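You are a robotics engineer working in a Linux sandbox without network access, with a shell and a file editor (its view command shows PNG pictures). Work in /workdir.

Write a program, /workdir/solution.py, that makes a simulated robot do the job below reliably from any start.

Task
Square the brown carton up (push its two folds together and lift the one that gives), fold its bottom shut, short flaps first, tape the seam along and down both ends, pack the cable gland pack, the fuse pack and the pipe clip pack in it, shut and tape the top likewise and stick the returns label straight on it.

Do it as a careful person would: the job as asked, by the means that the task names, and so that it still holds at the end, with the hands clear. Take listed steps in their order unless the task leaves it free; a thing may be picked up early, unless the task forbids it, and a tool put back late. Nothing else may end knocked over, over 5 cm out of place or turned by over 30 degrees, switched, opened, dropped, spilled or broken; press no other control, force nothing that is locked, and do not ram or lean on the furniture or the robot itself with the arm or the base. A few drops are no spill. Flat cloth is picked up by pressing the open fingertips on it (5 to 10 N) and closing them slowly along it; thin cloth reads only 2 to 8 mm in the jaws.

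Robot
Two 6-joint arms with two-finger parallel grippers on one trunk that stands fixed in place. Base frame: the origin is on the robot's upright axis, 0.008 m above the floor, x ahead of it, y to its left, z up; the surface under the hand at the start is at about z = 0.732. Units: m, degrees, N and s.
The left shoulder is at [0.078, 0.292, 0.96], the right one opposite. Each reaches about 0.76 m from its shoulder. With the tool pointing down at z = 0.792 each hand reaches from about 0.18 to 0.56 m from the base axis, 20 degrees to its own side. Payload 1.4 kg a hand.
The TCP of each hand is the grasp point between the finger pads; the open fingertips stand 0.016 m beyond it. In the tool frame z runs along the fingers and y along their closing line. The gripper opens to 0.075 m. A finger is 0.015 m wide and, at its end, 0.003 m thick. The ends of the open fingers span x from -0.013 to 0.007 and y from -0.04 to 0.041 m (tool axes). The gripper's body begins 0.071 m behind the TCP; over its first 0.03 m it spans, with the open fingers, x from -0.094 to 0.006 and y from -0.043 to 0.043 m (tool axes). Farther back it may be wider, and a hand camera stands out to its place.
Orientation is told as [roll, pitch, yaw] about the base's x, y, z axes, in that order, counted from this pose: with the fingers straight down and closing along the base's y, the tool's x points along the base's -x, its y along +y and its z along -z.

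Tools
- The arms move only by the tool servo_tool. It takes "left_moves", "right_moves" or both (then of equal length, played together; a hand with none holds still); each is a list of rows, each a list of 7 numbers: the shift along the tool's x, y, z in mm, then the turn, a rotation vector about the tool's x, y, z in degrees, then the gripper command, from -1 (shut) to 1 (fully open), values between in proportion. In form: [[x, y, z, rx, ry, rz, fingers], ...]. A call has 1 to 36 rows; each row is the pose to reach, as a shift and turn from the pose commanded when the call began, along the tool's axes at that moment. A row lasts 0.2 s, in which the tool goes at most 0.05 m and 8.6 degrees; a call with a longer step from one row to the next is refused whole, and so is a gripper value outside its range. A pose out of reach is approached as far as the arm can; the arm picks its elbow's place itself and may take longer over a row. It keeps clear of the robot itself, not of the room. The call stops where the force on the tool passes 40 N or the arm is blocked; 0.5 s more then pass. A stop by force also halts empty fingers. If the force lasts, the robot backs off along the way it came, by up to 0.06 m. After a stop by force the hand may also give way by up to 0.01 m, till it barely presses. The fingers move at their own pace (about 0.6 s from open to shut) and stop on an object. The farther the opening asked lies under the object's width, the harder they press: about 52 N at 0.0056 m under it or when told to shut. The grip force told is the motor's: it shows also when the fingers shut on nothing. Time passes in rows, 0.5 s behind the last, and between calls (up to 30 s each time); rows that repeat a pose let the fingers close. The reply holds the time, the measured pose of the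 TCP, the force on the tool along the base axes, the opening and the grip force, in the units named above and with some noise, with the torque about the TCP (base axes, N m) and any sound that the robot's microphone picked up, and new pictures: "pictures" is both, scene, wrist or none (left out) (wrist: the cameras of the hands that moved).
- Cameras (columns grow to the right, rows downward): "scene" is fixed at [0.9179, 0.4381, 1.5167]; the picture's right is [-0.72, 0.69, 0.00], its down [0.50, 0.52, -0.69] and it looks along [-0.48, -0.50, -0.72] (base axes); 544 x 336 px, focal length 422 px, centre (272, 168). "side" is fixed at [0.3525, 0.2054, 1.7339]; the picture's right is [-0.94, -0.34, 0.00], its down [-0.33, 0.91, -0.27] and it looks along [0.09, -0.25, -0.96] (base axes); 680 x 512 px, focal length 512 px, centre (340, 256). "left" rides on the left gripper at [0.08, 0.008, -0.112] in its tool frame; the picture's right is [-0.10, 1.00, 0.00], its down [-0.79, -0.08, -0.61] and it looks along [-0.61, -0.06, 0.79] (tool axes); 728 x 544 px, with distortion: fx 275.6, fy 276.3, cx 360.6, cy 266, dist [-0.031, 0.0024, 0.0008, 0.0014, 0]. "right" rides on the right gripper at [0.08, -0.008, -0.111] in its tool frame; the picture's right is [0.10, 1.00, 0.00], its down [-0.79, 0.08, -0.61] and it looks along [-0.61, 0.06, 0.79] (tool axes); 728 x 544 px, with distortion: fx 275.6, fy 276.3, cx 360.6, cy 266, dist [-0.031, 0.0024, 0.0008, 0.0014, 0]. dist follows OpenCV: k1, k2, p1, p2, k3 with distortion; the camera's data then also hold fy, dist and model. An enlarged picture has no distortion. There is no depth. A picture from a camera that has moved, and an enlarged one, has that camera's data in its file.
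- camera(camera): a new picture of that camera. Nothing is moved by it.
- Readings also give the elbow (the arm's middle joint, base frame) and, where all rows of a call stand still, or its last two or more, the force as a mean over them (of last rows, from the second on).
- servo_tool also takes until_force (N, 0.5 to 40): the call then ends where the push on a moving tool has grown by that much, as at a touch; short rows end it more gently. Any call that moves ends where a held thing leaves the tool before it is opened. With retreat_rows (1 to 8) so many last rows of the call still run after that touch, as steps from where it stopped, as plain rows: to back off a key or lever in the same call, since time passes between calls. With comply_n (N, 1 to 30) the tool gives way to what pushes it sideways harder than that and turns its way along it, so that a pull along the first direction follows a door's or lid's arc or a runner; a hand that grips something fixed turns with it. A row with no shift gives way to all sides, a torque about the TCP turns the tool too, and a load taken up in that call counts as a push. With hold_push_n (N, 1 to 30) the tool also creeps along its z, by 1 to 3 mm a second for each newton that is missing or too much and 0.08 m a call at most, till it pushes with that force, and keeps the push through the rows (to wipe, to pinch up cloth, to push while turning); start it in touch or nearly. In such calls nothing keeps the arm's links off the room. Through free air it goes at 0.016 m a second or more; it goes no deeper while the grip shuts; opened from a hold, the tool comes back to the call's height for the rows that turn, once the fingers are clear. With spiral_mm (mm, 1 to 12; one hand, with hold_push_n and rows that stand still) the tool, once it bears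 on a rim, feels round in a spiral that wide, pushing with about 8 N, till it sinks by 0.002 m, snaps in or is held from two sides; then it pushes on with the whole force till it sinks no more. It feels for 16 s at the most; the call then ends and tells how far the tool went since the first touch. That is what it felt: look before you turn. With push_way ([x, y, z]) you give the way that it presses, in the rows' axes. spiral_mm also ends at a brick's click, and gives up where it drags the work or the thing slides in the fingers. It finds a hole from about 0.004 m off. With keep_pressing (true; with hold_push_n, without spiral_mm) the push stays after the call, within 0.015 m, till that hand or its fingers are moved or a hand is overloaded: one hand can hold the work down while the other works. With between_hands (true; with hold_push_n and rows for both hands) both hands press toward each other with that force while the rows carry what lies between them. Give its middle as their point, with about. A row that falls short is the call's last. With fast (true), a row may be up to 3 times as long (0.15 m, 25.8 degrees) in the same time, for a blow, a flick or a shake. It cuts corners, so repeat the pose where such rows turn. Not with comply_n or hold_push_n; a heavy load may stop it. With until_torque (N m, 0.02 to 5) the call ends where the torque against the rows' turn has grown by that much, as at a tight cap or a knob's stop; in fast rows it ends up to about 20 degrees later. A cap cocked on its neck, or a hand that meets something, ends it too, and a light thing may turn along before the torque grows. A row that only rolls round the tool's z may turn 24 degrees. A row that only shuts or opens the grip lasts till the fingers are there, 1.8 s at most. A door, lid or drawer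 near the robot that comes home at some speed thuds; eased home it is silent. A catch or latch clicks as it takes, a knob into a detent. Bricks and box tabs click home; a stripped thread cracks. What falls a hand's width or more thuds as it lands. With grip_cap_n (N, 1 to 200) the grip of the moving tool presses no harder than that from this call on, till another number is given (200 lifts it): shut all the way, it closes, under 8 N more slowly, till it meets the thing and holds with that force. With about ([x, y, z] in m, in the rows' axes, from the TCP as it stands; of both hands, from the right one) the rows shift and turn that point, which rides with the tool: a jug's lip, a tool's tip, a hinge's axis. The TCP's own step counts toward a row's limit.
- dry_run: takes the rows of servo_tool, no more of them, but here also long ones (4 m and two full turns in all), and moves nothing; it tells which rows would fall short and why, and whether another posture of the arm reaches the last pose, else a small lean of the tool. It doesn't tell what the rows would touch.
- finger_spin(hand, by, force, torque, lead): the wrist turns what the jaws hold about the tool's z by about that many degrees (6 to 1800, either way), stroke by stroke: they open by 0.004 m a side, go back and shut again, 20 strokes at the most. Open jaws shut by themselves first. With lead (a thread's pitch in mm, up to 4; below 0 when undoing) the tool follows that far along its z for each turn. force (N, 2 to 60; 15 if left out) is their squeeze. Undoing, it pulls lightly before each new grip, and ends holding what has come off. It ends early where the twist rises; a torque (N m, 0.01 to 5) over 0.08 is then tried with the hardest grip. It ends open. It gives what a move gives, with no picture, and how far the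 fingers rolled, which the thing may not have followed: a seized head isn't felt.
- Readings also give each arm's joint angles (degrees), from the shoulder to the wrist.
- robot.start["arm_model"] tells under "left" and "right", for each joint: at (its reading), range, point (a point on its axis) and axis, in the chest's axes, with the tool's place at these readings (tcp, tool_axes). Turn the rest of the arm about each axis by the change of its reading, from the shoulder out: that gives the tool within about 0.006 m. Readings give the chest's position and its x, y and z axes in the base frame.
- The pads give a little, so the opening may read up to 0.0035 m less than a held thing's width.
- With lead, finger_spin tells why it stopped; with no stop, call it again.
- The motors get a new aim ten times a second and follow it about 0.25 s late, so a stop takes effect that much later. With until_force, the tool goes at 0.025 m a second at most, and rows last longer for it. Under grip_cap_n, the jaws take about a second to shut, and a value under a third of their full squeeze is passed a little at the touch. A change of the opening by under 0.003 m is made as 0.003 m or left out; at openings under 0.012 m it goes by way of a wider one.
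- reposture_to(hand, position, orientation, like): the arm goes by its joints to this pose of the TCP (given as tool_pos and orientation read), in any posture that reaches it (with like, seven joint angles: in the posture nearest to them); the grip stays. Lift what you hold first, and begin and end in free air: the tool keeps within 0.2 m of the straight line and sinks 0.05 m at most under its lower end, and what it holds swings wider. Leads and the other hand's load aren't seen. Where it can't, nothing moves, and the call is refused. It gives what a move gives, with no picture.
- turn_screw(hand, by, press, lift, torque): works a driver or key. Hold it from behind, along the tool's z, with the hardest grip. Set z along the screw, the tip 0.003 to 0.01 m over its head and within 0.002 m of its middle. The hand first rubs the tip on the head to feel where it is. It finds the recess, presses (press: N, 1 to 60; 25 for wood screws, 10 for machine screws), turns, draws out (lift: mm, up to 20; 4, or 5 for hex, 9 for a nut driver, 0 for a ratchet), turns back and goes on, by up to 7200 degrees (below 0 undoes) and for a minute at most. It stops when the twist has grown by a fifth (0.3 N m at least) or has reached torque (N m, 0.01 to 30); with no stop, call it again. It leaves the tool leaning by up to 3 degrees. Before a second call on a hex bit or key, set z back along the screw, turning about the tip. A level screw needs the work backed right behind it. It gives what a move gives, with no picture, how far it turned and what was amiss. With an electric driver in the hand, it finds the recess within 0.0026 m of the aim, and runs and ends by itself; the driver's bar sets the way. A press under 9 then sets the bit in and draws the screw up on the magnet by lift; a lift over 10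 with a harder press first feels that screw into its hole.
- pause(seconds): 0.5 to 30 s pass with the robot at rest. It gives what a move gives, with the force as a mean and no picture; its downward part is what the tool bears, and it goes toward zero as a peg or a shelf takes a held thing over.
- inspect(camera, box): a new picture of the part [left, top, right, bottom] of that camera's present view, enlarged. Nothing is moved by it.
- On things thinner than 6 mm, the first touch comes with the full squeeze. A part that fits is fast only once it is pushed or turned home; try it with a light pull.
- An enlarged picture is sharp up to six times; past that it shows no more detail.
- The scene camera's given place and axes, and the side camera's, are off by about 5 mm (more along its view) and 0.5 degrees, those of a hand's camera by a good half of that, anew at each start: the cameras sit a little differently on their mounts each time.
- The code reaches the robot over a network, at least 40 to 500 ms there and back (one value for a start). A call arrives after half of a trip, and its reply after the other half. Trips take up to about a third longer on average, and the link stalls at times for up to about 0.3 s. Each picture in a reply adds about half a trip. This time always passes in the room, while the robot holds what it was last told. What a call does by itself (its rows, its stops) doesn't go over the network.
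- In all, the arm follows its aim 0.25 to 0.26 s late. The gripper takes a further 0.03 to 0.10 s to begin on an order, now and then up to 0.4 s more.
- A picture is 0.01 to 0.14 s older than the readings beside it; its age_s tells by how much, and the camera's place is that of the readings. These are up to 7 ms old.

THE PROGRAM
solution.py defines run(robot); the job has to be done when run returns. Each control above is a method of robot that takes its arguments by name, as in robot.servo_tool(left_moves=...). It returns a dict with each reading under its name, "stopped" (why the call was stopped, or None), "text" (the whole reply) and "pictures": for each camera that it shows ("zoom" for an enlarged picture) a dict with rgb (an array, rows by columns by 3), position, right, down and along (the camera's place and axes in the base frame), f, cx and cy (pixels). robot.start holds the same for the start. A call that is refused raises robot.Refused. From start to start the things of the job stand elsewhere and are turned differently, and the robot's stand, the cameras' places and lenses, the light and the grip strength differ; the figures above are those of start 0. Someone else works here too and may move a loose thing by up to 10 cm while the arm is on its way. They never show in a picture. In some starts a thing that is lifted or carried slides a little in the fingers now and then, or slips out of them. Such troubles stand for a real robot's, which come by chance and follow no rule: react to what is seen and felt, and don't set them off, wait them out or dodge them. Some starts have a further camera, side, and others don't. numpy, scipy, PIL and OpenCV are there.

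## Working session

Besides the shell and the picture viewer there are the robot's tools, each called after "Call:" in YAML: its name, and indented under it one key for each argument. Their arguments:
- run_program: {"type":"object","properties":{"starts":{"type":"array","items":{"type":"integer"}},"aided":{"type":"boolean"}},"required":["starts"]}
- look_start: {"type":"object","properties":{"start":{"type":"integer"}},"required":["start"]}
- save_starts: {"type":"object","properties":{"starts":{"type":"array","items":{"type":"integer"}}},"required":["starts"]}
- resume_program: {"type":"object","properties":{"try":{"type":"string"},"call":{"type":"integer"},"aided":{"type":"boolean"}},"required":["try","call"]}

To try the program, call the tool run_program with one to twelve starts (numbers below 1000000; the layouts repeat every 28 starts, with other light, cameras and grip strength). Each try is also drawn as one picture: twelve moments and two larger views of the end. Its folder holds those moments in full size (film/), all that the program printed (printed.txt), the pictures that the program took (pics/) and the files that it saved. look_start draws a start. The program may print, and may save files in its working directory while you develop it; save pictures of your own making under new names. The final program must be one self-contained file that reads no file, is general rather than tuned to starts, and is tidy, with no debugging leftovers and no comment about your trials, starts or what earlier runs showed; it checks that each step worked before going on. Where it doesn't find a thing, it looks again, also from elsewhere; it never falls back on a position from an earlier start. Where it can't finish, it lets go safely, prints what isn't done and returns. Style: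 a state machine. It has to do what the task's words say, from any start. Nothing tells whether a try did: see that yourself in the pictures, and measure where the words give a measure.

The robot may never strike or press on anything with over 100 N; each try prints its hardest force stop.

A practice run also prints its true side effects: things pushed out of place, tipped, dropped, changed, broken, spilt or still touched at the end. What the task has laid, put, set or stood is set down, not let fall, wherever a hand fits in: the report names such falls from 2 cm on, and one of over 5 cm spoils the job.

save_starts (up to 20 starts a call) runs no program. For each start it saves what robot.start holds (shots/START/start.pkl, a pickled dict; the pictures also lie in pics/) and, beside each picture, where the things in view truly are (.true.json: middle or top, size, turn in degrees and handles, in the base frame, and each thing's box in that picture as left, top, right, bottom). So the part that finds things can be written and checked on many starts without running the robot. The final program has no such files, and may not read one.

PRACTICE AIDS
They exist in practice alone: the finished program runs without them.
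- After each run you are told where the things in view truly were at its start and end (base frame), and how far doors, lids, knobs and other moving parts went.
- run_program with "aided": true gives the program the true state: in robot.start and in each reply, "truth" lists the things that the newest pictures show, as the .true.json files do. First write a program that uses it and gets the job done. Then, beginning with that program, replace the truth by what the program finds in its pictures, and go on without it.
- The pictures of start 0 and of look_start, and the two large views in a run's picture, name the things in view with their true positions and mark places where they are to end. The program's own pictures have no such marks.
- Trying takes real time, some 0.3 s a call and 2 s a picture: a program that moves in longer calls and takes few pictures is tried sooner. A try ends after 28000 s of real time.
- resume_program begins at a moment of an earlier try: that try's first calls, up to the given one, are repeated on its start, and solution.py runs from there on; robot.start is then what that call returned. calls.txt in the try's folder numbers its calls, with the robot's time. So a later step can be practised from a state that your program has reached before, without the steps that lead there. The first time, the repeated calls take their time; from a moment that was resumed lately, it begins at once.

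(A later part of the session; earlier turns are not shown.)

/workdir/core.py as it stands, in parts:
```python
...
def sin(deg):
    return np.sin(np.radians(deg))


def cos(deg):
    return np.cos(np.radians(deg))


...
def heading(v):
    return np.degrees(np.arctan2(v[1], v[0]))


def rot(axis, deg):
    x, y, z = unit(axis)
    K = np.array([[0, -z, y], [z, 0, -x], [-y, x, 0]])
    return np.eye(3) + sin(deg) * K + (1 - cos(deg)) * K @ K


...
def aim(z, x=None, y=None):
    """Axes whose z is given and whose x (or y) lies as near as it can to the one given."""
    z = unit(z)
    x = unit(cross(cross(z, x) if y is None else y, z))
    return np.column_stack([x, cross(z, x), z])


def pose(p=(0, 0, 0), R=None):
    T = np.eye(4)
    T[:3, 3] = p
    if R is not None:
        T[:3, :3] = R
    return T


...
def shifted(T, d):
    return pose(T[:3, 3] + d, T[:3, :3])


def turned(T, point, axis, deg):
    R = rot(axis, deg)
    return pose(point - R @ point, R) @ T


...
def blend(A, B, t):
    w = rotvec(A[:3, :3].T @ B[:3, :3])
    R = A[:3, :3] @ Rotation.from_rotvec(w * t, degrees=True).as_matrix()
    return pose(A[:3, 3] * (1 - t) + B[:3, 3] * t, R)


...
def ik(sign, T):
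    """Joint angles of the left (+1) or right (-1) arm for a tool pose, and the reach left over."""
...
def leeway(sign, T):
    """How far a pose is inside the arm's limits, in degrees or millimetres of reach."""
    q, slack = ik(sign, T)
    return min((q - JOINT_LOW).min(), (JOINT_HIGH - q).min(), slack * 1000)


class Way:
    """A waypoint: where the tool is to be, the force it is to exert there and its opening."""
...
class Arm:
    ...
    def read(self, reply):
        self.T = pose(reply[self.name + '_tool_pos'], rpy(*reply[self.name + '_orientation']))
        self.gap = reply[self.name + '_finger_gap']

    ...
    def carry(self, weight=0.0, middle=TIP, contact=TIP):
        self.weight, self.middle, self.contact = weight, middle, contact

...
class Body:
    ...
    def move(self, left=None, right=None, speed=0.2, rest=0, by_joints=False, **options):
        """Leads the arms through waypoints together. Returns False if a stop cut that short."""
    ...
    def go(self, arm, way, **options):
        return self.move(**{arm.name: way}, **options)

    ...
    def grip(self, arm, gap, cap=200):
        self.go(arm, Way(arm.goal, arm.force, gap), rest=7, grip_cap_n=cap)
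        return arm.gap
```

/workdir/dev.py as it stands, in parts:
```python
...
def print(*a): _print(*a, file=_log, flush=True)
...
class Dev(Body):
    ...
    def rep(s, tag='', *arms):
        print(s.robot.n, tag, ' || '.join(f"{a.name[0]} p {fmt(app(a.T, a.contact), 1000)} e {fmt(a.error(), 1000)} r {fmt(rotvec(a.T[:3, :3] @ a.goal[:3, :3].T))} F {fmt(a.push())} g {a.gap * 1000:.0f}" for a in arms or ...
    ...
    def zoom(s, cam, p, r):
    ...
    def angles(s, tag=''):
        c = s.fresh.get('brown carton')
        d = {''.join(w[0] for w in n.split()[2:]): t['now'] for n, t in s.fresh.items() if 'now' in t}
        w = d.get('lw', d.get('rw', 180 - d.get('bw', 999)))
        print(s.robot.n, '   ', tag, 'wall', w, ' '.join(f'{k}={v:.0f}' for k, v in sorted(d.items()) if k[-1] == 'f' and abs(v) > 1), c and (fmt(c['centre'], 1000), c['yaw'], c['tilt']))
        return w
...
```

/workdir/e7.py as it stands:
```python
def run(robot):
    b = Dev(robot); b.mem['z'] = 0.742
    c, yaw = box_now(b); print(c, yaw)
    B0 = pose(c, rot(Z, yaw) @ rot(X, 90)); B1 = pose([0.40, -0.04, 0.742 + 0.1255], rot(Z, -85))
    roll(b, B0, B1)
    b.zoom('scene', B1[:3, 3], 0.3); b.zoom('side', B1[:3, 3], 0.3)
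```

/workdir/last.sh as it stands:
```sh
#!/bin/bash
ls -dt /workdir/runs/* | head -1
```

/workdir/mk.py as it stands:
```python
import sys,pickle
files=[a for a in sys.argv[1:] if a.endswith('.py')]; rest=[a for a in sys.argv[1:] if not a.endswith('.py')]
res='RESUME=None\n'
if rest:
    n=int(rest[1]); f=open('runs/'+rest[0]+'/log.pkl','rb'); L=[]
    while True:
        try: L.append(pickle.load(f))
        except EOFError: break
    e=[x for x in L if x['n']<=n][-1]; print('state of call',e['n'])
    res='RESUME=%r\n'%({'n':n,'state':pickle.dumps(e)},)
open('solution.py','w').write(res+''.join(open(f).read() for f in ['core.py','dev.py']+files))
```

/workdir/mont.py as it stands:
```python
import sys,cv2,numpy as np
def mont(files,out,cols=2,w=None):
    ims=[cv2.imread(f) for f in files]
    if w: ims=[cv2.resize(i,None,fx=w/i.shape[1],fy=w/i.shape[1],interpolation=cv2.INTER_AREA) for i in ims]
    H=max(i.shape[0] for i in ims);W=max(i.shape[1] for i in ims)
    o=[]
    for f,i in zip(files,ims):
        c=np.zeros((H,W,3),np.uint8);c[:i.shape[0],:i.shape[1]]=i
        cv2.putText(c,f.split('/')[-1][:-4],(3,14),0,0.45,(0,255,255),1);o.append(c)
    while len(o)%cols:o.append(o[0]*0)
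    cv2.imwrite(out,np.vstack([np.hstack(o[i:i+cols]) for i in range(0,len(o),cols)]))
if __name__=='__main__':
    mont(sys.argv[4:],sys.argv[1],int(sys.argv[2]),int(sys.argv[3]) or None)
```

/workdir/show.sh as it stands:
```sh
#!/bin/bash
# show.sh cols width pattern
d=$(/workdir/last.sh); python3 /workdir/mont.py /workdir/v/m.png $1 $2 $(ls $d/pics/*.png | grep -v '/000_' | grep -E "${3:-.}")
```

View /workdir/v/m.png

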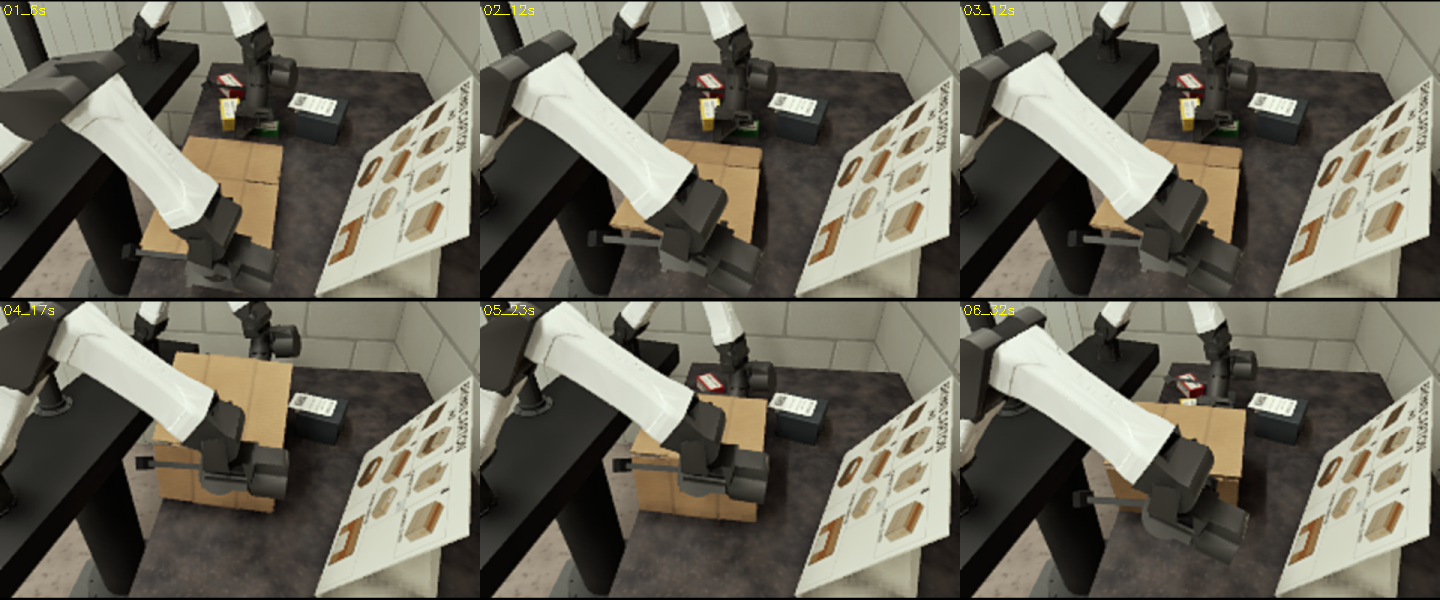

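```bash
cd /workdir && cat runs/005_start6/printed.txt | head -20; tail -15 runs/005_start6/solution.py; cat runs/005_start6/pics/007_zoom.json; python3 mont.py v/m.png 2 680 runs/005_start6/pics/*zoom.png
```

```text
left (array([11.28 ,  7.285, 87.118, 85.576, 90.412, 11.18 ]), np.float64(0.10215056463671063)) [11.2, 7.3, 0.0, 87.2, 85.5, 90.4, 11.2]
right (array([44.452, 17.703, 91.665, 70.559, 90.211, 44.352]), np.float64(0.11469860983583002)) [44.5, 17.7, 0.0, 91.7, 70.6, 90.2, 44.4]
clock: 3.1
left_tool_pos: [0.3498, 0.2999, 0.9499]
left_orientation: [0.1, -19.6, -29.7]
left_ft_force: [2.7, -0.4, 0.8]
left_torque: [0.04, 0.03, 0.07]
left_finger_gap: 0.0749
left_grasp_force: 0.0
left_joint angles: [-1.4, -3.1, 0.0, 114.1, 52.1, 80.1, -29.6]
left_elbow: [0.0659, 0.3, 1.2239]
right_tool_pos: [0.5001, -0.0983, 0.9548]
right_orientation: [111.1, -89.5, -111.2]
right_ft_force: [0.1, -0.6, 1.4]
right_torque: [-0.01, 0.07, -0.04]
right_finger_gap: 0.0749
right_grasp_force: 0.0
right_joint angles: [36.4, 22.4, 0.0, 136.2, -68.8, 126.6, 0.4]
right_elbow: [0.1571, -0.2281, 1.204]
left joints allow a turn about the tool's z of: [90.0, -160.0]
    for h in b.T: print(h, ik(h, b.T[h]), b.o[h + '_joint angles'])
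    c = app(b.T['right'], [0, 0, -0.09])
    b.zoom('side', c, 0.14)
    b.move(gr=0, hold=4); b.rep()
    b.zoom('side', c, 0.14)
    b.move(right=pose([0.5, -0.1, 0.95], rot(X, 90) @ rpy(0, -90, 0))); b.rep()
    for h in b.T: print(h, ik(h, b.T[h]), b.o[h + '_joint angles'])
    b.zoom('side', c, 0.14)
    b.zoom('scene', c, 0.14)
    for i in range(3):
        b.move(left=pose([0.45, 0.2, 0.9], rpy(10, -30, 30)), right=pose([0.4, -0.2, 0.85], rpy(0, -10, 50))); b.rep()
        b.move(left=pose([0.35, 0.3, 0.95], rpy(0, -20, -30)), right=pose([0.5, -0.3, 0.95], rpy(0, -50, 0))); b.rep()
    for i in range(5):
        b.move(right=pose([0.5, -0.3, 0.95+0.002*(i+1)], rpy(0, -50, 0))); b.rep('', ['right'])
    print(robot.dry_run(right_moves=[[0,0,400,0,0,0,1]])['text'])
{"position": [0.329, -0.0293, 1.7875], "right": [0.2089, -0.9779, 0.0], "down": [-0.9488, -0.2026, -0.2422], "along": [0.2369, 0.0506, -0.9702], "f": 1501.5, "cx": 187.1, "cy": 4.5, "age_s": 0.097}
```

View /workdir/v/m.png

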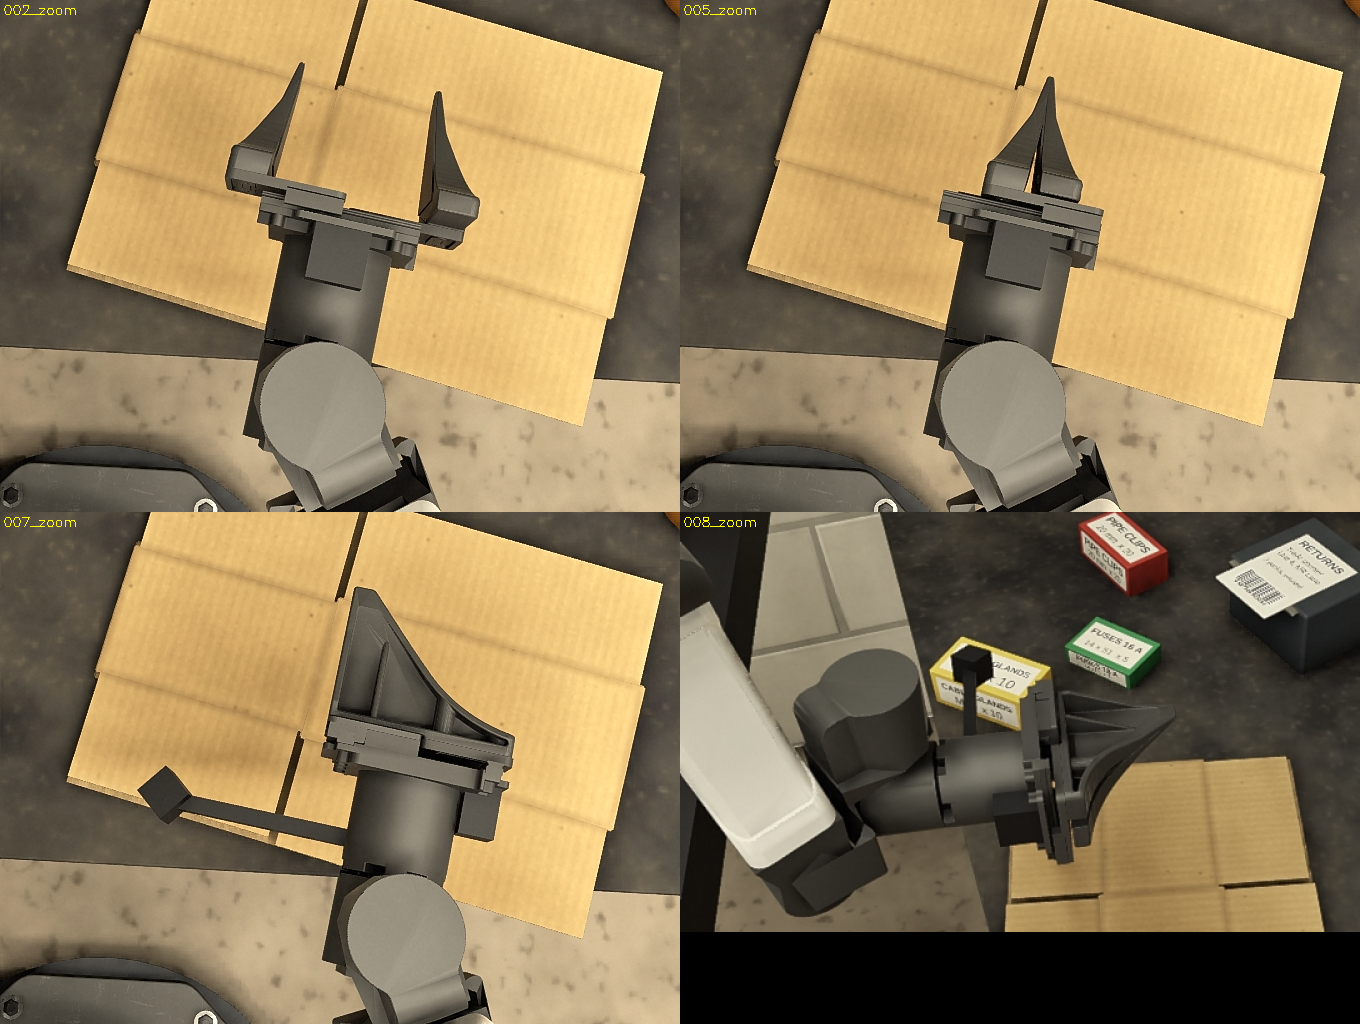

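```bash
cd /workdir
cat > s2.py <<'EOF'
def wall_way(B, s, lean, tilt=42, out=0.0, f=0.0, at=(0, 0)):
    """B: box frame (x to the right end, z = the side the hands come from). s=+1 left."""
    R = rot(X, lean) @ aim([s * sin(tilt), 0, -cos(tilt)], x=[0, -1, 0])
    return Way(B @ pose(np.array([-s * (0.114 + out), -s * at[0], at[1]]) - R @ [0, -s * 0.003, 0.016], R), s * f * B[:3, 0], 0)
def roll_plan(B0, B1):
    P = {}
    for s in (1, -1):
        best = []
        for lean in range(-70, 1, 10):
            e = [max((min(20, *(leeway(s, wall_way(B, s, lean, tilt, out=o).T) for o in (0, 0.03))), -tilt) for tilt in T) for B, T in ((B0, (30, 40, 50)), (B1, (30, 40, 50, 60, 70, 80)))]
            best.append((round(min(e[0][0], e[1][0])), lean, -e[0][1], -e[1][1]))
        P[s] = max(best)
    return P
def roll(b, B0, B1, f=7, at=(0, 0)):
    P = roll_plan(B0, B1); print(P)
    both = lambda *L: [[wall_way(B, s, P[s][1], P[s][2] * (1 - t) + t * P[s][3], at=at, **k) for B, t, k in L] for s in (1, -1)]
    b.move(*both((shifted(B0, 0.1 * Z), 0, dict(out=0.05))), by_joints=True)
    b.move(*both((B0, 0, dict(out=0.03)), (B0, 0, {}), (B0, 0, dict(f=f))), speed=0.1); b.rep(); b.angles()
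    path = []
    for t in np.linspace(0, 1, 7):
        B = blend(B0, B1, t); low = np.abs(B[2, :3]) @ [0.114, 0.079, 0.126]
        B[2, 3] = b.mem['z'] + low + 0.02; path.append((B, t, dict(f=f)))
    b.move(*both(*path), speed=0.12); b.rep(); b.angles()
    b.move(*both((B1, 1, dict(f=f)), (B1, 1, {}), (B1, 1, dict(out=0.03))), speed=0.06); b.rep(); b.angles()
def box_now(b):
    t = b.truth; P = lambda n: np.array(t['brown carton' + n]['centre'])
    if 'brown carton' in b.fresh and 'brown carton back wall' in b.fresh: c = (P('') + P(' back wall')) / 2
    else: c = (P(' left wall') + P(' right wall')) / 2
    return c, heading(P(' right wall') - P(' left wall'))
EOF
python3 - <<'EOF'
exec(open('/workdir/core.py').read()); exec(open('/workdir/s2.py').read())
for yaw in (-110,-90,-70,-55):
  for y in (-0.2,-0.08,0.03):
    out=[]
    for x in (0.33,0.4,0.47,0.54):
        B0 = pose([x,y,.82], rot(Z, yaw) @ rot(X, 90)); B1 = pose([x,y, 0.742 + 0.1255], rot(Z, yaw))
        P=roll_plan(B0,B1); out.append(f'{P[1][0]:4d}/{P[-1][0]:4d}')
    print(yaw,y,*out)
EOF
python3 mk.py s2.py e7.py 017_start22 22
```

```text
-110 -0.2   19/   5    7/   7  -60/   6 -133/   1
-110 -0.08    4/  10  -10/  12  -42/  16 -109/  19
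-110 0.03    3/  14   -9/  20  -28/  20  -96/  20
-90 -0.2   20/   6   20/   5   20/ -10   17/ -34
-90 -0.08   18/   7   20/   6   18/   3    9/  -8
-90 0.03    7/  13    4/  17   -1/  16   -3/  -1
-70 -0.2   20/   0   20/ -17   20/ -45   20/-112
-70 -0.08   20/   5   20/ -11   20/ -28   20/ -96
-70 0.03   14/   0   16/ -12   20/ -33   20/-101
-55 -0.2   20/ -13   20/ -48   20/ -92   20/-160
-55 -0.08   20/  -8   20/ -19   20/ -84   20/-153
-55 0.03    8/ -11   18/ -31   20/ -97   20/-165
state of call 21
```

Call:
resume_program:
  try: "017_start22"
  call: 22
  aided: true

```text
start 22: the program ran to its end; ended at 46 s after 8 calls; force stops 0; side effects: none; picture: runs/019_start22/film.png
truly, at the start (base frame, m): brown carton middle [0.388, 0.018, 0.744], turned -83.0 degrees; cable gland pack middle [0.334, 0.222, 0.762], turned -67.0 degrees; brown carton inside top [0.344, 0.013, 0.821], turned -83.0 degrees; fuse pack middle [0.437, 0.199, 0.752], turned -172.0 degrees; pipe clip pack middle [0.287, 0.366, 0.761], turned -46.0 degrees; returns label middle [0.553, 0.252, 0.817], turned -97.0 degrees; brown carton front bottom flap middle [0.3, 0.008, 0.744], turned to 0.0 degrees (shut 90.0, open 0.0); brown carton left bottom flap middle [0.299, 0.043, 0.751], turned to 0.0 degrees (shut 90.0, open 0.0); brown carton back bottom flap middle [0.318, -0.141, 0.753], turned to 0.0 degrees (shut 90.0, open 0.0); brown carton right bottom flap middle [0.326, -0.176, 0.747], turned to -0.0 degrees (shut 90.0, open 0.0); brown carton left wall middle [0.384, 0.053, 0.751], turned to 2.0 degrees (shut 90.0, open 0.0); brown carton back wall middle [0.406, -0.13, 0.753], turned to 178.0 degrees (shut 90.0, open 0.0); brown carton right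 wall middle [0.411, -0.166, 0.747], turned to 2.0 degrees (shut 90.0, open 0.0); brown carton front top flap middle [0.476, 0.029, 0.744], turned to 0.0 degrees (shut 90.0, open 0.0); brown carton left top flap middle [0.468, 0.064, 0.751], turned to 0.0 degrees (shut 90.0, open 0.0); brown carton back top flap middle [0.494, -0.12, 0.753], turned to 0.0 degrees (shut 90.0, open 0.0)
truly, at the end (base frame, m): brown carton middle [0.295, -0.049, 0.869], turned -29.0 degrees; cable gland pack middle [0.334, 0.222, 0.762], turned -67.0 degrees; brown carton inside top [0.332, 0.018, 0.913], turned -29.0 degrees; fuse pack middle [0.437, 0.199, 0.752], turned -172.0 degrees; pipe clip pack middle [0.287, 0.366, 0.761], turned -46.0 degrees; returns label middle [0.553, 0.252, 0.817], turned -97.0 degrees; brown carton back wall middle [0.412, 0.049, 0.869], turned to 111.8 degrees (shut 90.0, open 0.0); brown carton back bottom flap middle [0.413, 0.049, 0.958], turned to 0.0 degrees (shut 90.0, open 0.0); brown carton back top flap middle [0.412, 0.049, 0.78], turned to 0.0 degrees (shut 90.0, open 0.0); brown carton right wall middle [0.451, -0.055, 0.869], turned to 68.2 degrees (shut 90.0, open 0.0); brown carton left wall middle [0.256, 0.054, 0.869], turned to 68.2 degrees (shut 90.0, open 0.0); brown carton right bottom flap middle [0.451, -0.055, 0.954], turned to 0.0 degrees (shut 90.0, open 0.0); brown carton right top flap middle [0.451, -0.055, 0.784], turned to -0.0 degrees (shut 90.0, open 0.0); brown carton left bottom flap middle [0.256, 0.054, 0.954], turned to -0.0 degrees (shut 90.0, open 0.0); brown carton left top flap middle [0.256, 0.054, 0.784], turned to 0.0 degrees (shut 90.0, open 0.0); brown carton front bottom flap middle [0.295, -0.049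, 0.958], turned to -0.0 degrees (shut 90.0, open 0.0)
truly, parts that move: brown carton front bottom flap turns from 90 (shut) to 0 (open) degrees: 0 at the start, 0 to 0 on the way, -0 at the end; brown carton left bottom flap turns from 90 (shut) to 0 (open) degrees: 0 at the start, 0 to 0 on the way, -0 at the end; brown carton back bottom flap turns from 90 (shut) to 0 (open) degrees: 0 at the start, 0 to 0 on the way, 0 at the end; brown carton right bottom flap turns from 90 (shut) to 0 (open) degrees: -0 at the start, -0 to -0 on the way, 0 at the end; brown carton left wall turns from 90 (shut) to 0 (open) degrees: 2 at the start, 2 to 81.2 on the way, 68.2 at the end; brown carton back wall turns from 90 (shut) to 0 (open) degrees: 178 at the start, 98.8 to 178 on the way, 111.8 at the end; brown carton right wall turns from 90 (shut) to 0 (open) degrees: 2 at the start, 2 to 81.2 on the way, 68.2 at the end; brown carton front top flap turns from 90 (shut) to 0 (open) degrees: 0 at the start, 0 to 0.2 on the way, 0.2 at the end
```

```bash
cd /workdir && cat $(./last.sh)/log.txt | head -62; ./show.sh 3 480 'zoom'
```

```text
[ 0.396 -0.028  0.82 ] -81.76103942436478
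{1: (17, -40, 30, 60), -1: (3, -20, 50, 40)}
24  l p 380,81,823 e 0,-7,4 r -1,-0,-1 F 6,-9,-5 g 0 || r p 408,-138,819 e -6,5,-1 r 1,1,1 F -1,6,-1 g 0
24      wall 81.2  ('394,-17,744', -82.0, 0)
25  l p 388,63,893 e -1,-12,7 r -2,-0,-1 F -0,1,1 g 0 || r p 408,-132,899 e -2,23,12 r 4,1,-1 F -1,1,-0 g 0
25      wall 68.2  ('295,-49,869', -29.0, 90)
26  l p 387,104,866 e 2,-1,0 r 0,0,-0 F 0,1,-0 g 0 || r p 413,-184,867 e 1,1,1 r 0,0,-0 F -0,-1,0 g 0
26      wall 68.2  ('295,-49,869', -29.0, 90)
```

View /workdir/v/m.png

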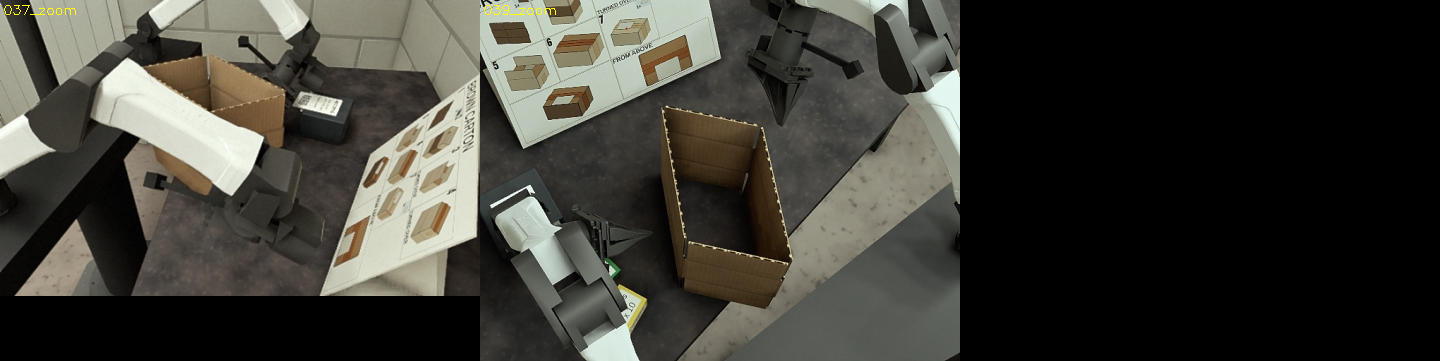

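```bash
cd /workdir
cat >> s2.py <<'EOF'
def stand_up(b, B0, B1, arm, sx):
    def hold(B, bend, back=0.0, gap=None):
        H = B @ pose([0, 0.077, 0.0505], rot(X, -bend))
        return Way(H @ pose([0, 0, 0.055 + back], aim(-Z, x=[sx, 0, 0])), gap=gap)
    first = hold(B0, 0).T; first = turned(first, first[:3, 3], B0[:3, 0], -25)
    print([ik(arm.sign, T)[0].round() for T in (first, hold(B1, -15).T)])
    b.move(Way(shifted(b.left.goal, 0.2 * Z + 0.1 * Y)), Way(shifted(b.right.goal, 0.08 * Z)))
    b.go(arm, Way(shifted(first @ pose([0, 0, -0.06]), 0.05 * Z), gap=0.06), by_joints=True)
    b.go(arm, [hold(B0, 0, 0.06).T @ pose((0, 0, 0), hold(B0, 0).T[:3, :3].T @ first[:3, :3]), first], speed=0.1); b.rep('', arm); b.angles()
    b.go(arm, [hold(B0, 25, gap=0.02)], speed=0.1); b.rep('', arm); b.angles()
    b.grip(arm, 0, 20); b.rep('', arm); b.angles()
    arm.carry(1.0)
    for ts in ((0.15, 0.3), (0.45, 0.6), (0.75, 0.9)):
        path = []
        for t in ts:
            B = blend(B0, B1, t); low = np.abs(B[2, :3]) @ [0.114, 0.079, 0.126]
            B[2, 3] = b.mem['z'] + low + 0.01; path.append(hold(B, 25 - 40 * t))
        b.go(arm, path, speed=0.1); b.rep('', arm); b.angles()
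    arm.carry()
    b.go(arm, hold(B1, -15), speed=0.06); b.rep('', arm); b.angles()
    b.go(arm, [hold(B1, -15, gap=0.04)], rest=3)
    b.go(arm, [hold(B1, -15, 0.06)]); b.rep('', arm); b.angles()
EOF
cat > e7.py <<'EOF'
def run(robot):
    b = Dev(robot); b.mem['z'] = 0.742
    c, yaw = box_now(b); print(c, yaw)
    B0 = pose(c, rot(Z, yaw) @ rot(X, 90)); B1 = pose([0.39, -0.08, 0.742 + 0.1255], rot(Z, -65))
    stand_up(b, B0, B1, b.right, -1)
    b.zoom('scene', B1[:3, 3], 0.3); b.zoom('side', B1[:3, 3], 0.3)
EOF
python3 mk.py s2.py e7.py 017_start22 22
```

```text
state of call 21
```

Call:
resume_program:
  try: "017_start22"
  call: 22
  aided: true

```text
start 22: the program ran to its end; ended at 56 s after 15 calls; force stops 0; side effects: none; picture: runs/020_start22/film.png
truly, at the start (base frame, m): brown carton middle [0.388, 0.018, 0.744], turned -83.0 degrees; cable gland pack middle [0.334, 0.222, 0.762], turned -67.0 degrees; brown carton inside top [0.344, 0.013, 0.821], turned -83.0 degrees; fuse pack middle [0.437, 0.199, 0.752], turned -172.0 degrees; pipe clip pack middle [0.287, 0.366, 0.761], turned -46.0 degrees; returns label middle [0.553, 0.252, 0.817], turned -97.0 degrees; brown carton front bottom flap middle [0.3, 0.008, 0.744], turned to 0.0 degrees (shut 90.0, open 0.0); brown carton left bottom flap middle [0.299, 0.043, 0.751], turned to 0.0 degrees (shut 90.0, open 0.0); brown carton back bottom flap middle [0.318, -0.141, 0.753], turned to 0.0 degrees (shut 90.0, open 0.0); brown carton right bottom flap middle [0.326, -0.176, 0.747], turned to -0.0 degrees (shut 90.0, open 0.0); brown carton left wall middle [0.384, 0.053, 0.751], turned to 2.0 degrees (shut 90.0, open 0.0); brown carton back wall middle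 [0.406, -0.13, 0.753], turned to 178.0 degrees (shut 90.0, open 0.0); brown carton right wall middle [0.411, -0.166, 0.747], turned to 2.0 degrees (shut 90.0, open 0.0); brown carton front top flap middle [0.476, 0.029, 0.744], turned to 0.0 degrees (shut 90.0, open 0.0); brown carton left top flap middle [0.468, 0.064, 0.751], turned to 0.0 degrees (shut 90.0, open 0.0); brown carton back top flap middle [0.494, -0.12, 0.753], turned to 0.0 degrees (shut 90.0, open 0.0)
truly, at the end (base frame, m): brown carton middle [0.467, 0.048, 0.744], turned -91.0 degrees; cable gland pack middle [0.334, 0.222, 0.762], turned -67.0 degrees; brown carton inside top [0.423, 0.049, 0.821], turned -91.0 degrees; fuse pack middle [0.437, 0.199, 0.752], turned -172.0 degrees; pipe clip pack middle [0.287, 0.366, 0.761], turned -46.0 degrees; returns label middle [0.553, 0.252, 0.817], turned -97.0 degrees; brown carton back wall middle [0.466, -0.036, 0.872], turned to 124.2 degrees (shut 90.0, open 0.0); brown carton back bottom flap middle [0.377, -0.035, 0.871], turned to 1.5 degrees (shut 90.0, open 0.0); brown carton back top flap middle [0.555, -0.037, 0.872], turned to 0.0 degrees (shut 90.0, open 0.0); brown carton left bottom flap middle [0.383, 0.119, 0.809], turned to 0.0 degrees (shut 90.0, open 0.0); brown carton right wall middle [0.465, -0.105, 0.807], turned to 55.8 degrees (shut 90.0, open 0.0); brown carton right bottom flap middle [0.38, -0.105, 0.807], turned to -0.7 degrees (shut 90.0, open 0.0); brown carton left wall middle [0.468, 0.118, 0.809], turned to 55.8 degrees (shut 90.0, open 0.0); brown carton right top flap middle [0.55, -0.106, 0.807], turned to -0.0 degrees (shut 90.0, open 0.0); brown carton left top flap middle [0.553, 0.117, 0.809], turned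 to -0.0 degrees (shut 90.0, open 0.0); label feeder middle [0.579, 0.249, 0.78], turned -97.0 degrees
truly, parts that move: brown carton front bottom flap turns from 90 (shut) to 0 (open) degrees: 0 at the start, 0 to 1.8 on the way, 1.1 at the end; brown carton left bottom flap turns from 90 (shut) to 0 (open) degrees: 0 at the start, 0 to 0 on the way, 0 at the end; brown carton back bottom flap turns from 90 (shut) to 0 (open) degrees: 0 at the start, 0 to 6.1 on the way, 1.5 at the end; brown carton right bottom flap turns from 90 (shut) to 0 (open) degrees: -0 at the start, -1.4 to -0 on the way, -0.7 at the end; brown carton left wall turns from 90 (shut) to 0 (open) degrees: 2 at the start, 2 to 81.6 on the way, 55.8 at the end; brown carton back wall turns from 90 (shut) to 0 (open) degrees: 178 at the start, 98.4 to 178 on the way, 124.2 at the end; brown carton right wall turns from 90 (shut) to 0 (open) degrees: 2 at the start, 2 to 81.6 on the way, 55.8 at the end; brown carton front top flap turns from 90 (shut) to 0 (open) degrees: 0 at the start, 0 to 0.3 on the way, 0.3 at the end
```

```bash
cd /workdir && cat $(./last.sh)/log.txt | head -62; ./show.sh 3 480 'zoom'
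```

```text
[ 0.396 -0.028  0.82 ] -81.76103942436478
[array([ 65.,  -2., 161., -29., 140., 123.]), array([27., 27., 75., 63., 91., 92.])]
!! reach 24 right [ 80. -25. 151.  18. 149. 141.]
!! reach 25 right [ 81.  -8. 162.  -6. 150. 144.]
25  r p 314,-57,857 e 9,-16,-33 r -20,11,8 F -59,-22,81 g 60
25      wall 59.7 bbf=6 fbf=2 rbf=-1 ('458,37,746', -93.0, 2)
!! reach 26 right [ 65.  -5. 159. -24. 139. 122.]
26  r p 318,-53,868 e 7,-12,-46 r -22,12,9 F -54,-21,81 g 20
26      wall 51.5 bbf=2 fbf=1 ('457,42,744', -96.0, 0)
!! reach 27 right [ 64.  -8. 158. -20. 138. 122.]
27  r p 322,-46,876 e 12,-5,-37 r -20,12,8 F -55,-24,78 g 10
27      wall 53.4 bbf=1 fbf=2 ('461,46,749', -94.0, 2)
!! reach 28 right [ 62. -13. 154. -13. 136. 121.]
STOP 28 stopped in row 3 (right hand): the held thing left the tool; the commanded pose is now the measured one
28  r p 340,-32,907 e 0,0,0 r 0,0,0 F -0,-0,-1 g 0
28      wall 55.8 bbf=2 fbf=1 ('467,48,744', -91.0, 0)
29  r p 402,-46,1028 e 2,3,4 r 1,-1,0 F -1,-1,-0 g 0
29      wall 55.8 bbf=2 ('467,48,744', -91.0, 0)
30  r p 441,-50,993 e 1,1,3 r 0,-1,0 F -0,-0,-0 g 0
30      wall 55.8 bbf=2 fbf=1 ('467,48,744', -91.0, 0)
31  r p 449,-51,955 e -2,1,-0 r -0,0,-0 F -1,-1,1 g 0
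31      wall 55.8 bbf=2 fbf=1 ('467,48,744', -91.0, 0)
33  r p 437,-58,1014 e 0,0,1 r 0,0,0 F -1,-0,2 g 40
33      wall 55.8 bbf=2 ('467,48,744', -91.0, 0)
```

View /workdir/v/m.png

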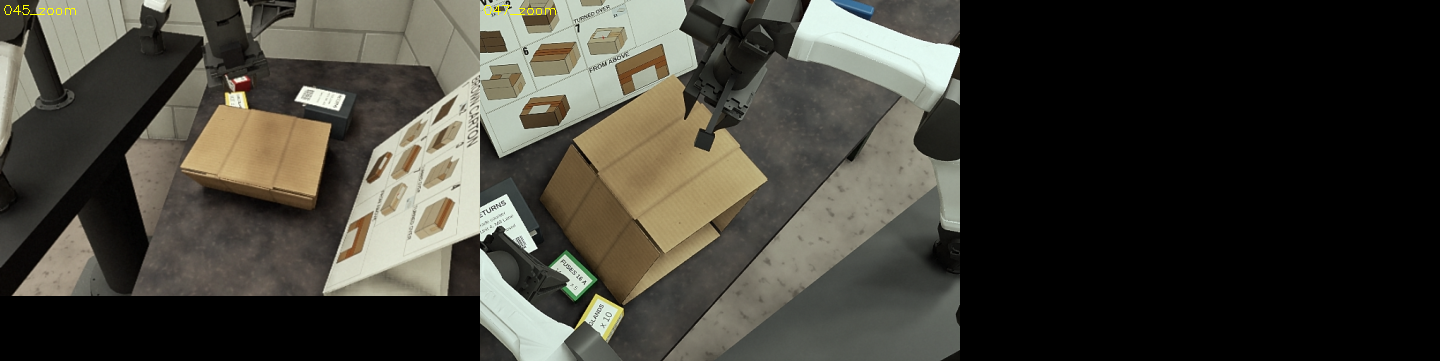

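```bash
cd /workdir && sed -i 's/b.right, -1)/b.right, 1)/' e7.py && python3 mk.py s2.py e7.py 017_start22 22
```

```text
state of call 21
```

Call:
resume_program:
  try: "017_start22"
  call: 22
  aided: true

```text
start 22: the program ran to its end; ended at 57 s after 15 calls; force stops 0; side effects: none; picture: runs/021_start22/film.png
truly, at the start (base frame, m): brown carton middle [0.388, 0.018, 0.744], turned -83.0 degrees; cable gland pack middle [0.334, 0.222, 0.762], turned -67.0 degrees; brown carton inside top [0.344, 0.013, 0.821], turned -83.0 degrees; fuse pack middle [0.437, 0.199, 0.752], turned -172.0 degrees; pipe clip pack middle [0.287, 0.366, 0.761], turned -46.0 degrees; returns label middle [0.553, 0.252, 0.817], turned -97.0 degrees; brown carton front bottom flap middle [0.3, 0.008, 0.744], turned to 0.0 degrees (shut 90.0, open 0.0); brown carton left bottom flap middle [0.299, 0.043, 0.751], turned to 0.0 degrees (shut 90.0, open 0.0); brown carton back bottom flap middle [0.318, -0.141, 0.753], turned to 0.0 degrees (shut 90.0, open 0.0); brown carton right bottom flap middle [0.326, -0.176, 0.747], turned to -0.0 degrees (shut 90.0, open 0.0); brown carton left wall middle [0.384, 0.053, 0.751], turned to 2.0 degrees (shut 90.0, open 0.0); brown carton back wall middle [0.406, -0.13, 0.753], turned to 178.0 degrees (shut 90.0, open 0.0); brown carton right wall middle [0.411, -0.166, 0.747], turned to 2.0 degrees (shut 90.0, open 0.0); brown carton front top flap middle [0.476, 0.029, 0.744], turned to 0.0 degrees (shut 90.0, open 0.0); brown carton left top flap middle [0.468, 0.064, 0.751], turned to 0.0 degrees (shut 90.0, open 0.0); brown carton back top flap middle [0.494, -0.12, 0.753], turned to 0.0 degrees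 (shut 90.0, open 0.0)
truly, at the end (base frame, m): brown carton middle [0.419, 0.045, 0.744], turned -91.0 degrees; cable gland pack middle [0.334, 0.222, 0.762], turned -67.0 degrees; brown carton inside top [0.374, 0.046, 0.821], turned -91.0 degrees; fuse pack middle [0.437, 0.199, 0.752], turned -172.0 degrees; pipe clip pack middle [0.287, 0.366, 0.761], turned -46.0 degrees; returns label middle [0.553, 0.252, 0.817], turned -97.0 degrees; brown carton back wall middle [0.418, -0.044, 0.868], turned to 126.5 degrees (shut 90.0, open 0.0); brown carton back top flap middle [0.506, -0.045, 0.868], turned to 0.0 degrees (shut 90.0, open 0.0); brown carton back bottom flap middle [0.329, -0.042, 0.864], turned to 6.2 degrees (shut 90.0, open 0.0); brown carton left bottom flap middle [0.335, 0.113, 0.807], turned to -0.0 degrees (shut 90.0, open 0.0); brown carton left wall middle [0.42, 0.112, 0.807], turned to 53.5 degrees (shut 90.0, open 0.0); brown carton right wall middle [0.416, -0.111, 0.805], turned to 53.5 degrees (shut 90.0, open 0.0); brown carton right top flap middle [0.501, -0.112, 0.805], turned to -0.0 degrees (shut 90.0, open 0.0); brown carton right bottom flap middle [0.331, -0.11, 0.804], turned to -1.5 degrees (shut 90.0, open 0.0); brown carton left top flap middle [0.505, 0.111, 0.807], turned to -0.0 degrees (shut 90.0, open 0.0); label feeder middle [0.579, 0.249, 0.78], turned -97.0 degrees
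truly, parts that move: brown carton front bottom flap turns from 90 (shut) to 0 (open) degrees: 0 at the start, 0 to 1.3 on the way, 1.3 at the end; brown carton left bottom flap turns from 90 (shut) to 0 (open) degrees: 0 at the start, 0 to 0 on the way, -0 at the end; brown carton back bottom flap turns from 90 (shut) to 0 (open) degrees: 0 at the start, 0 to 9.2 on the way, 6.2 at the end; brown carton right bottom flap turns from 90 (shut) to 0 (open) degrees: -0 at the start, -3.1 to -0 on the way, -1.5 at the end; brown carton left wall turns from 90 (shut) to 0 (open) degrees: 2 at the start, 2 to 81.7 on the way, 53.5 at the end; brown carton back wall turns from 90 (shut) to 0 (open) degrees: 178 at the start, 98.3 to 178 on the way, 126.5 at the end; brown carton right wall turns from 90 (shut) to 0 (open) degrees: 2 at the start, 2 to 81.7 on the way, 53.5 at the end; brown carton front top flap turns from 90 (shut) to 0 (open) degrees: 0 at the start, 0 to 0.2 on the way, 0.2 at the end
```

```bash
cd /workdir && cat $(./last.sh)/log.txt | head -62; ./show.sh 3 400 'zoom'
```

```text
[ 0.396 -0.028  0.82 ] -81.76103942436478
[array([ 75.,  13., 141., -14., 146., -46.]), array([ 39.,  31.,  69.,  65.,  94., -76.])]
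25  r p 306,-46,893 e 1,-5,3 r -1,-1,-1 F 2,1,-3 g 60
25      wall 53.6 bbf=9 fbf=1 rbf=-3 ('418,45,745', -91.0, 1)
26  r p 311,-41,915 e 0,-1,1 r -0,-0,0 F 0,0,-0 g 20
26      wall 53.5 bbf=6 fbf=1 rbf=-2 ('419,45,744', -91.0, 0)
27  r p 311,-40,915 e 0,1,2 r -0,0,0 F 1,0,-0 g 0
27      wall 53.5 bbf=6 fbf=1 rbf=-2 ('419,45,744', -91.0, 0)
28  r p 356,-46,1006 e 2,1,4 r 0,-1,0 F -1,-0,-1 g 0
28      wall 53.5 bbf=6 fbf=1 rbf=-2 ('419,45,744', -91.0, 0)
29  r p 402,-48,1027 e 2,1,3 r 0,-1,0 F -0,-0,-1 g 0
29      wall 53.5 bbf=6 rbf=-2 ('419,45,744', -91.0, 0)
30  r p 441,-51,993 e 1,-0,3 r 0,-1,-0 F 0,-0,-2 g 0
30      wall 53.5 bbf=6 rbf=-2 ('419,45,744', -91.0, 0)
31  r p 449,-51,955 e -2,1,-0 r -0,0,0 F 0,-0,-2 g 0
31      wall 53.5 bbf=6 rbf=-2 ('419,45,744', -91.0, 0)
33  r p 437,-59,1012 e -0,-1,-2 r -0,1,0 F -1,0,2 g 40
33      wall 53.5 bbf=6 rbf=-2 ('419,45,744', -91.0, 0)
```

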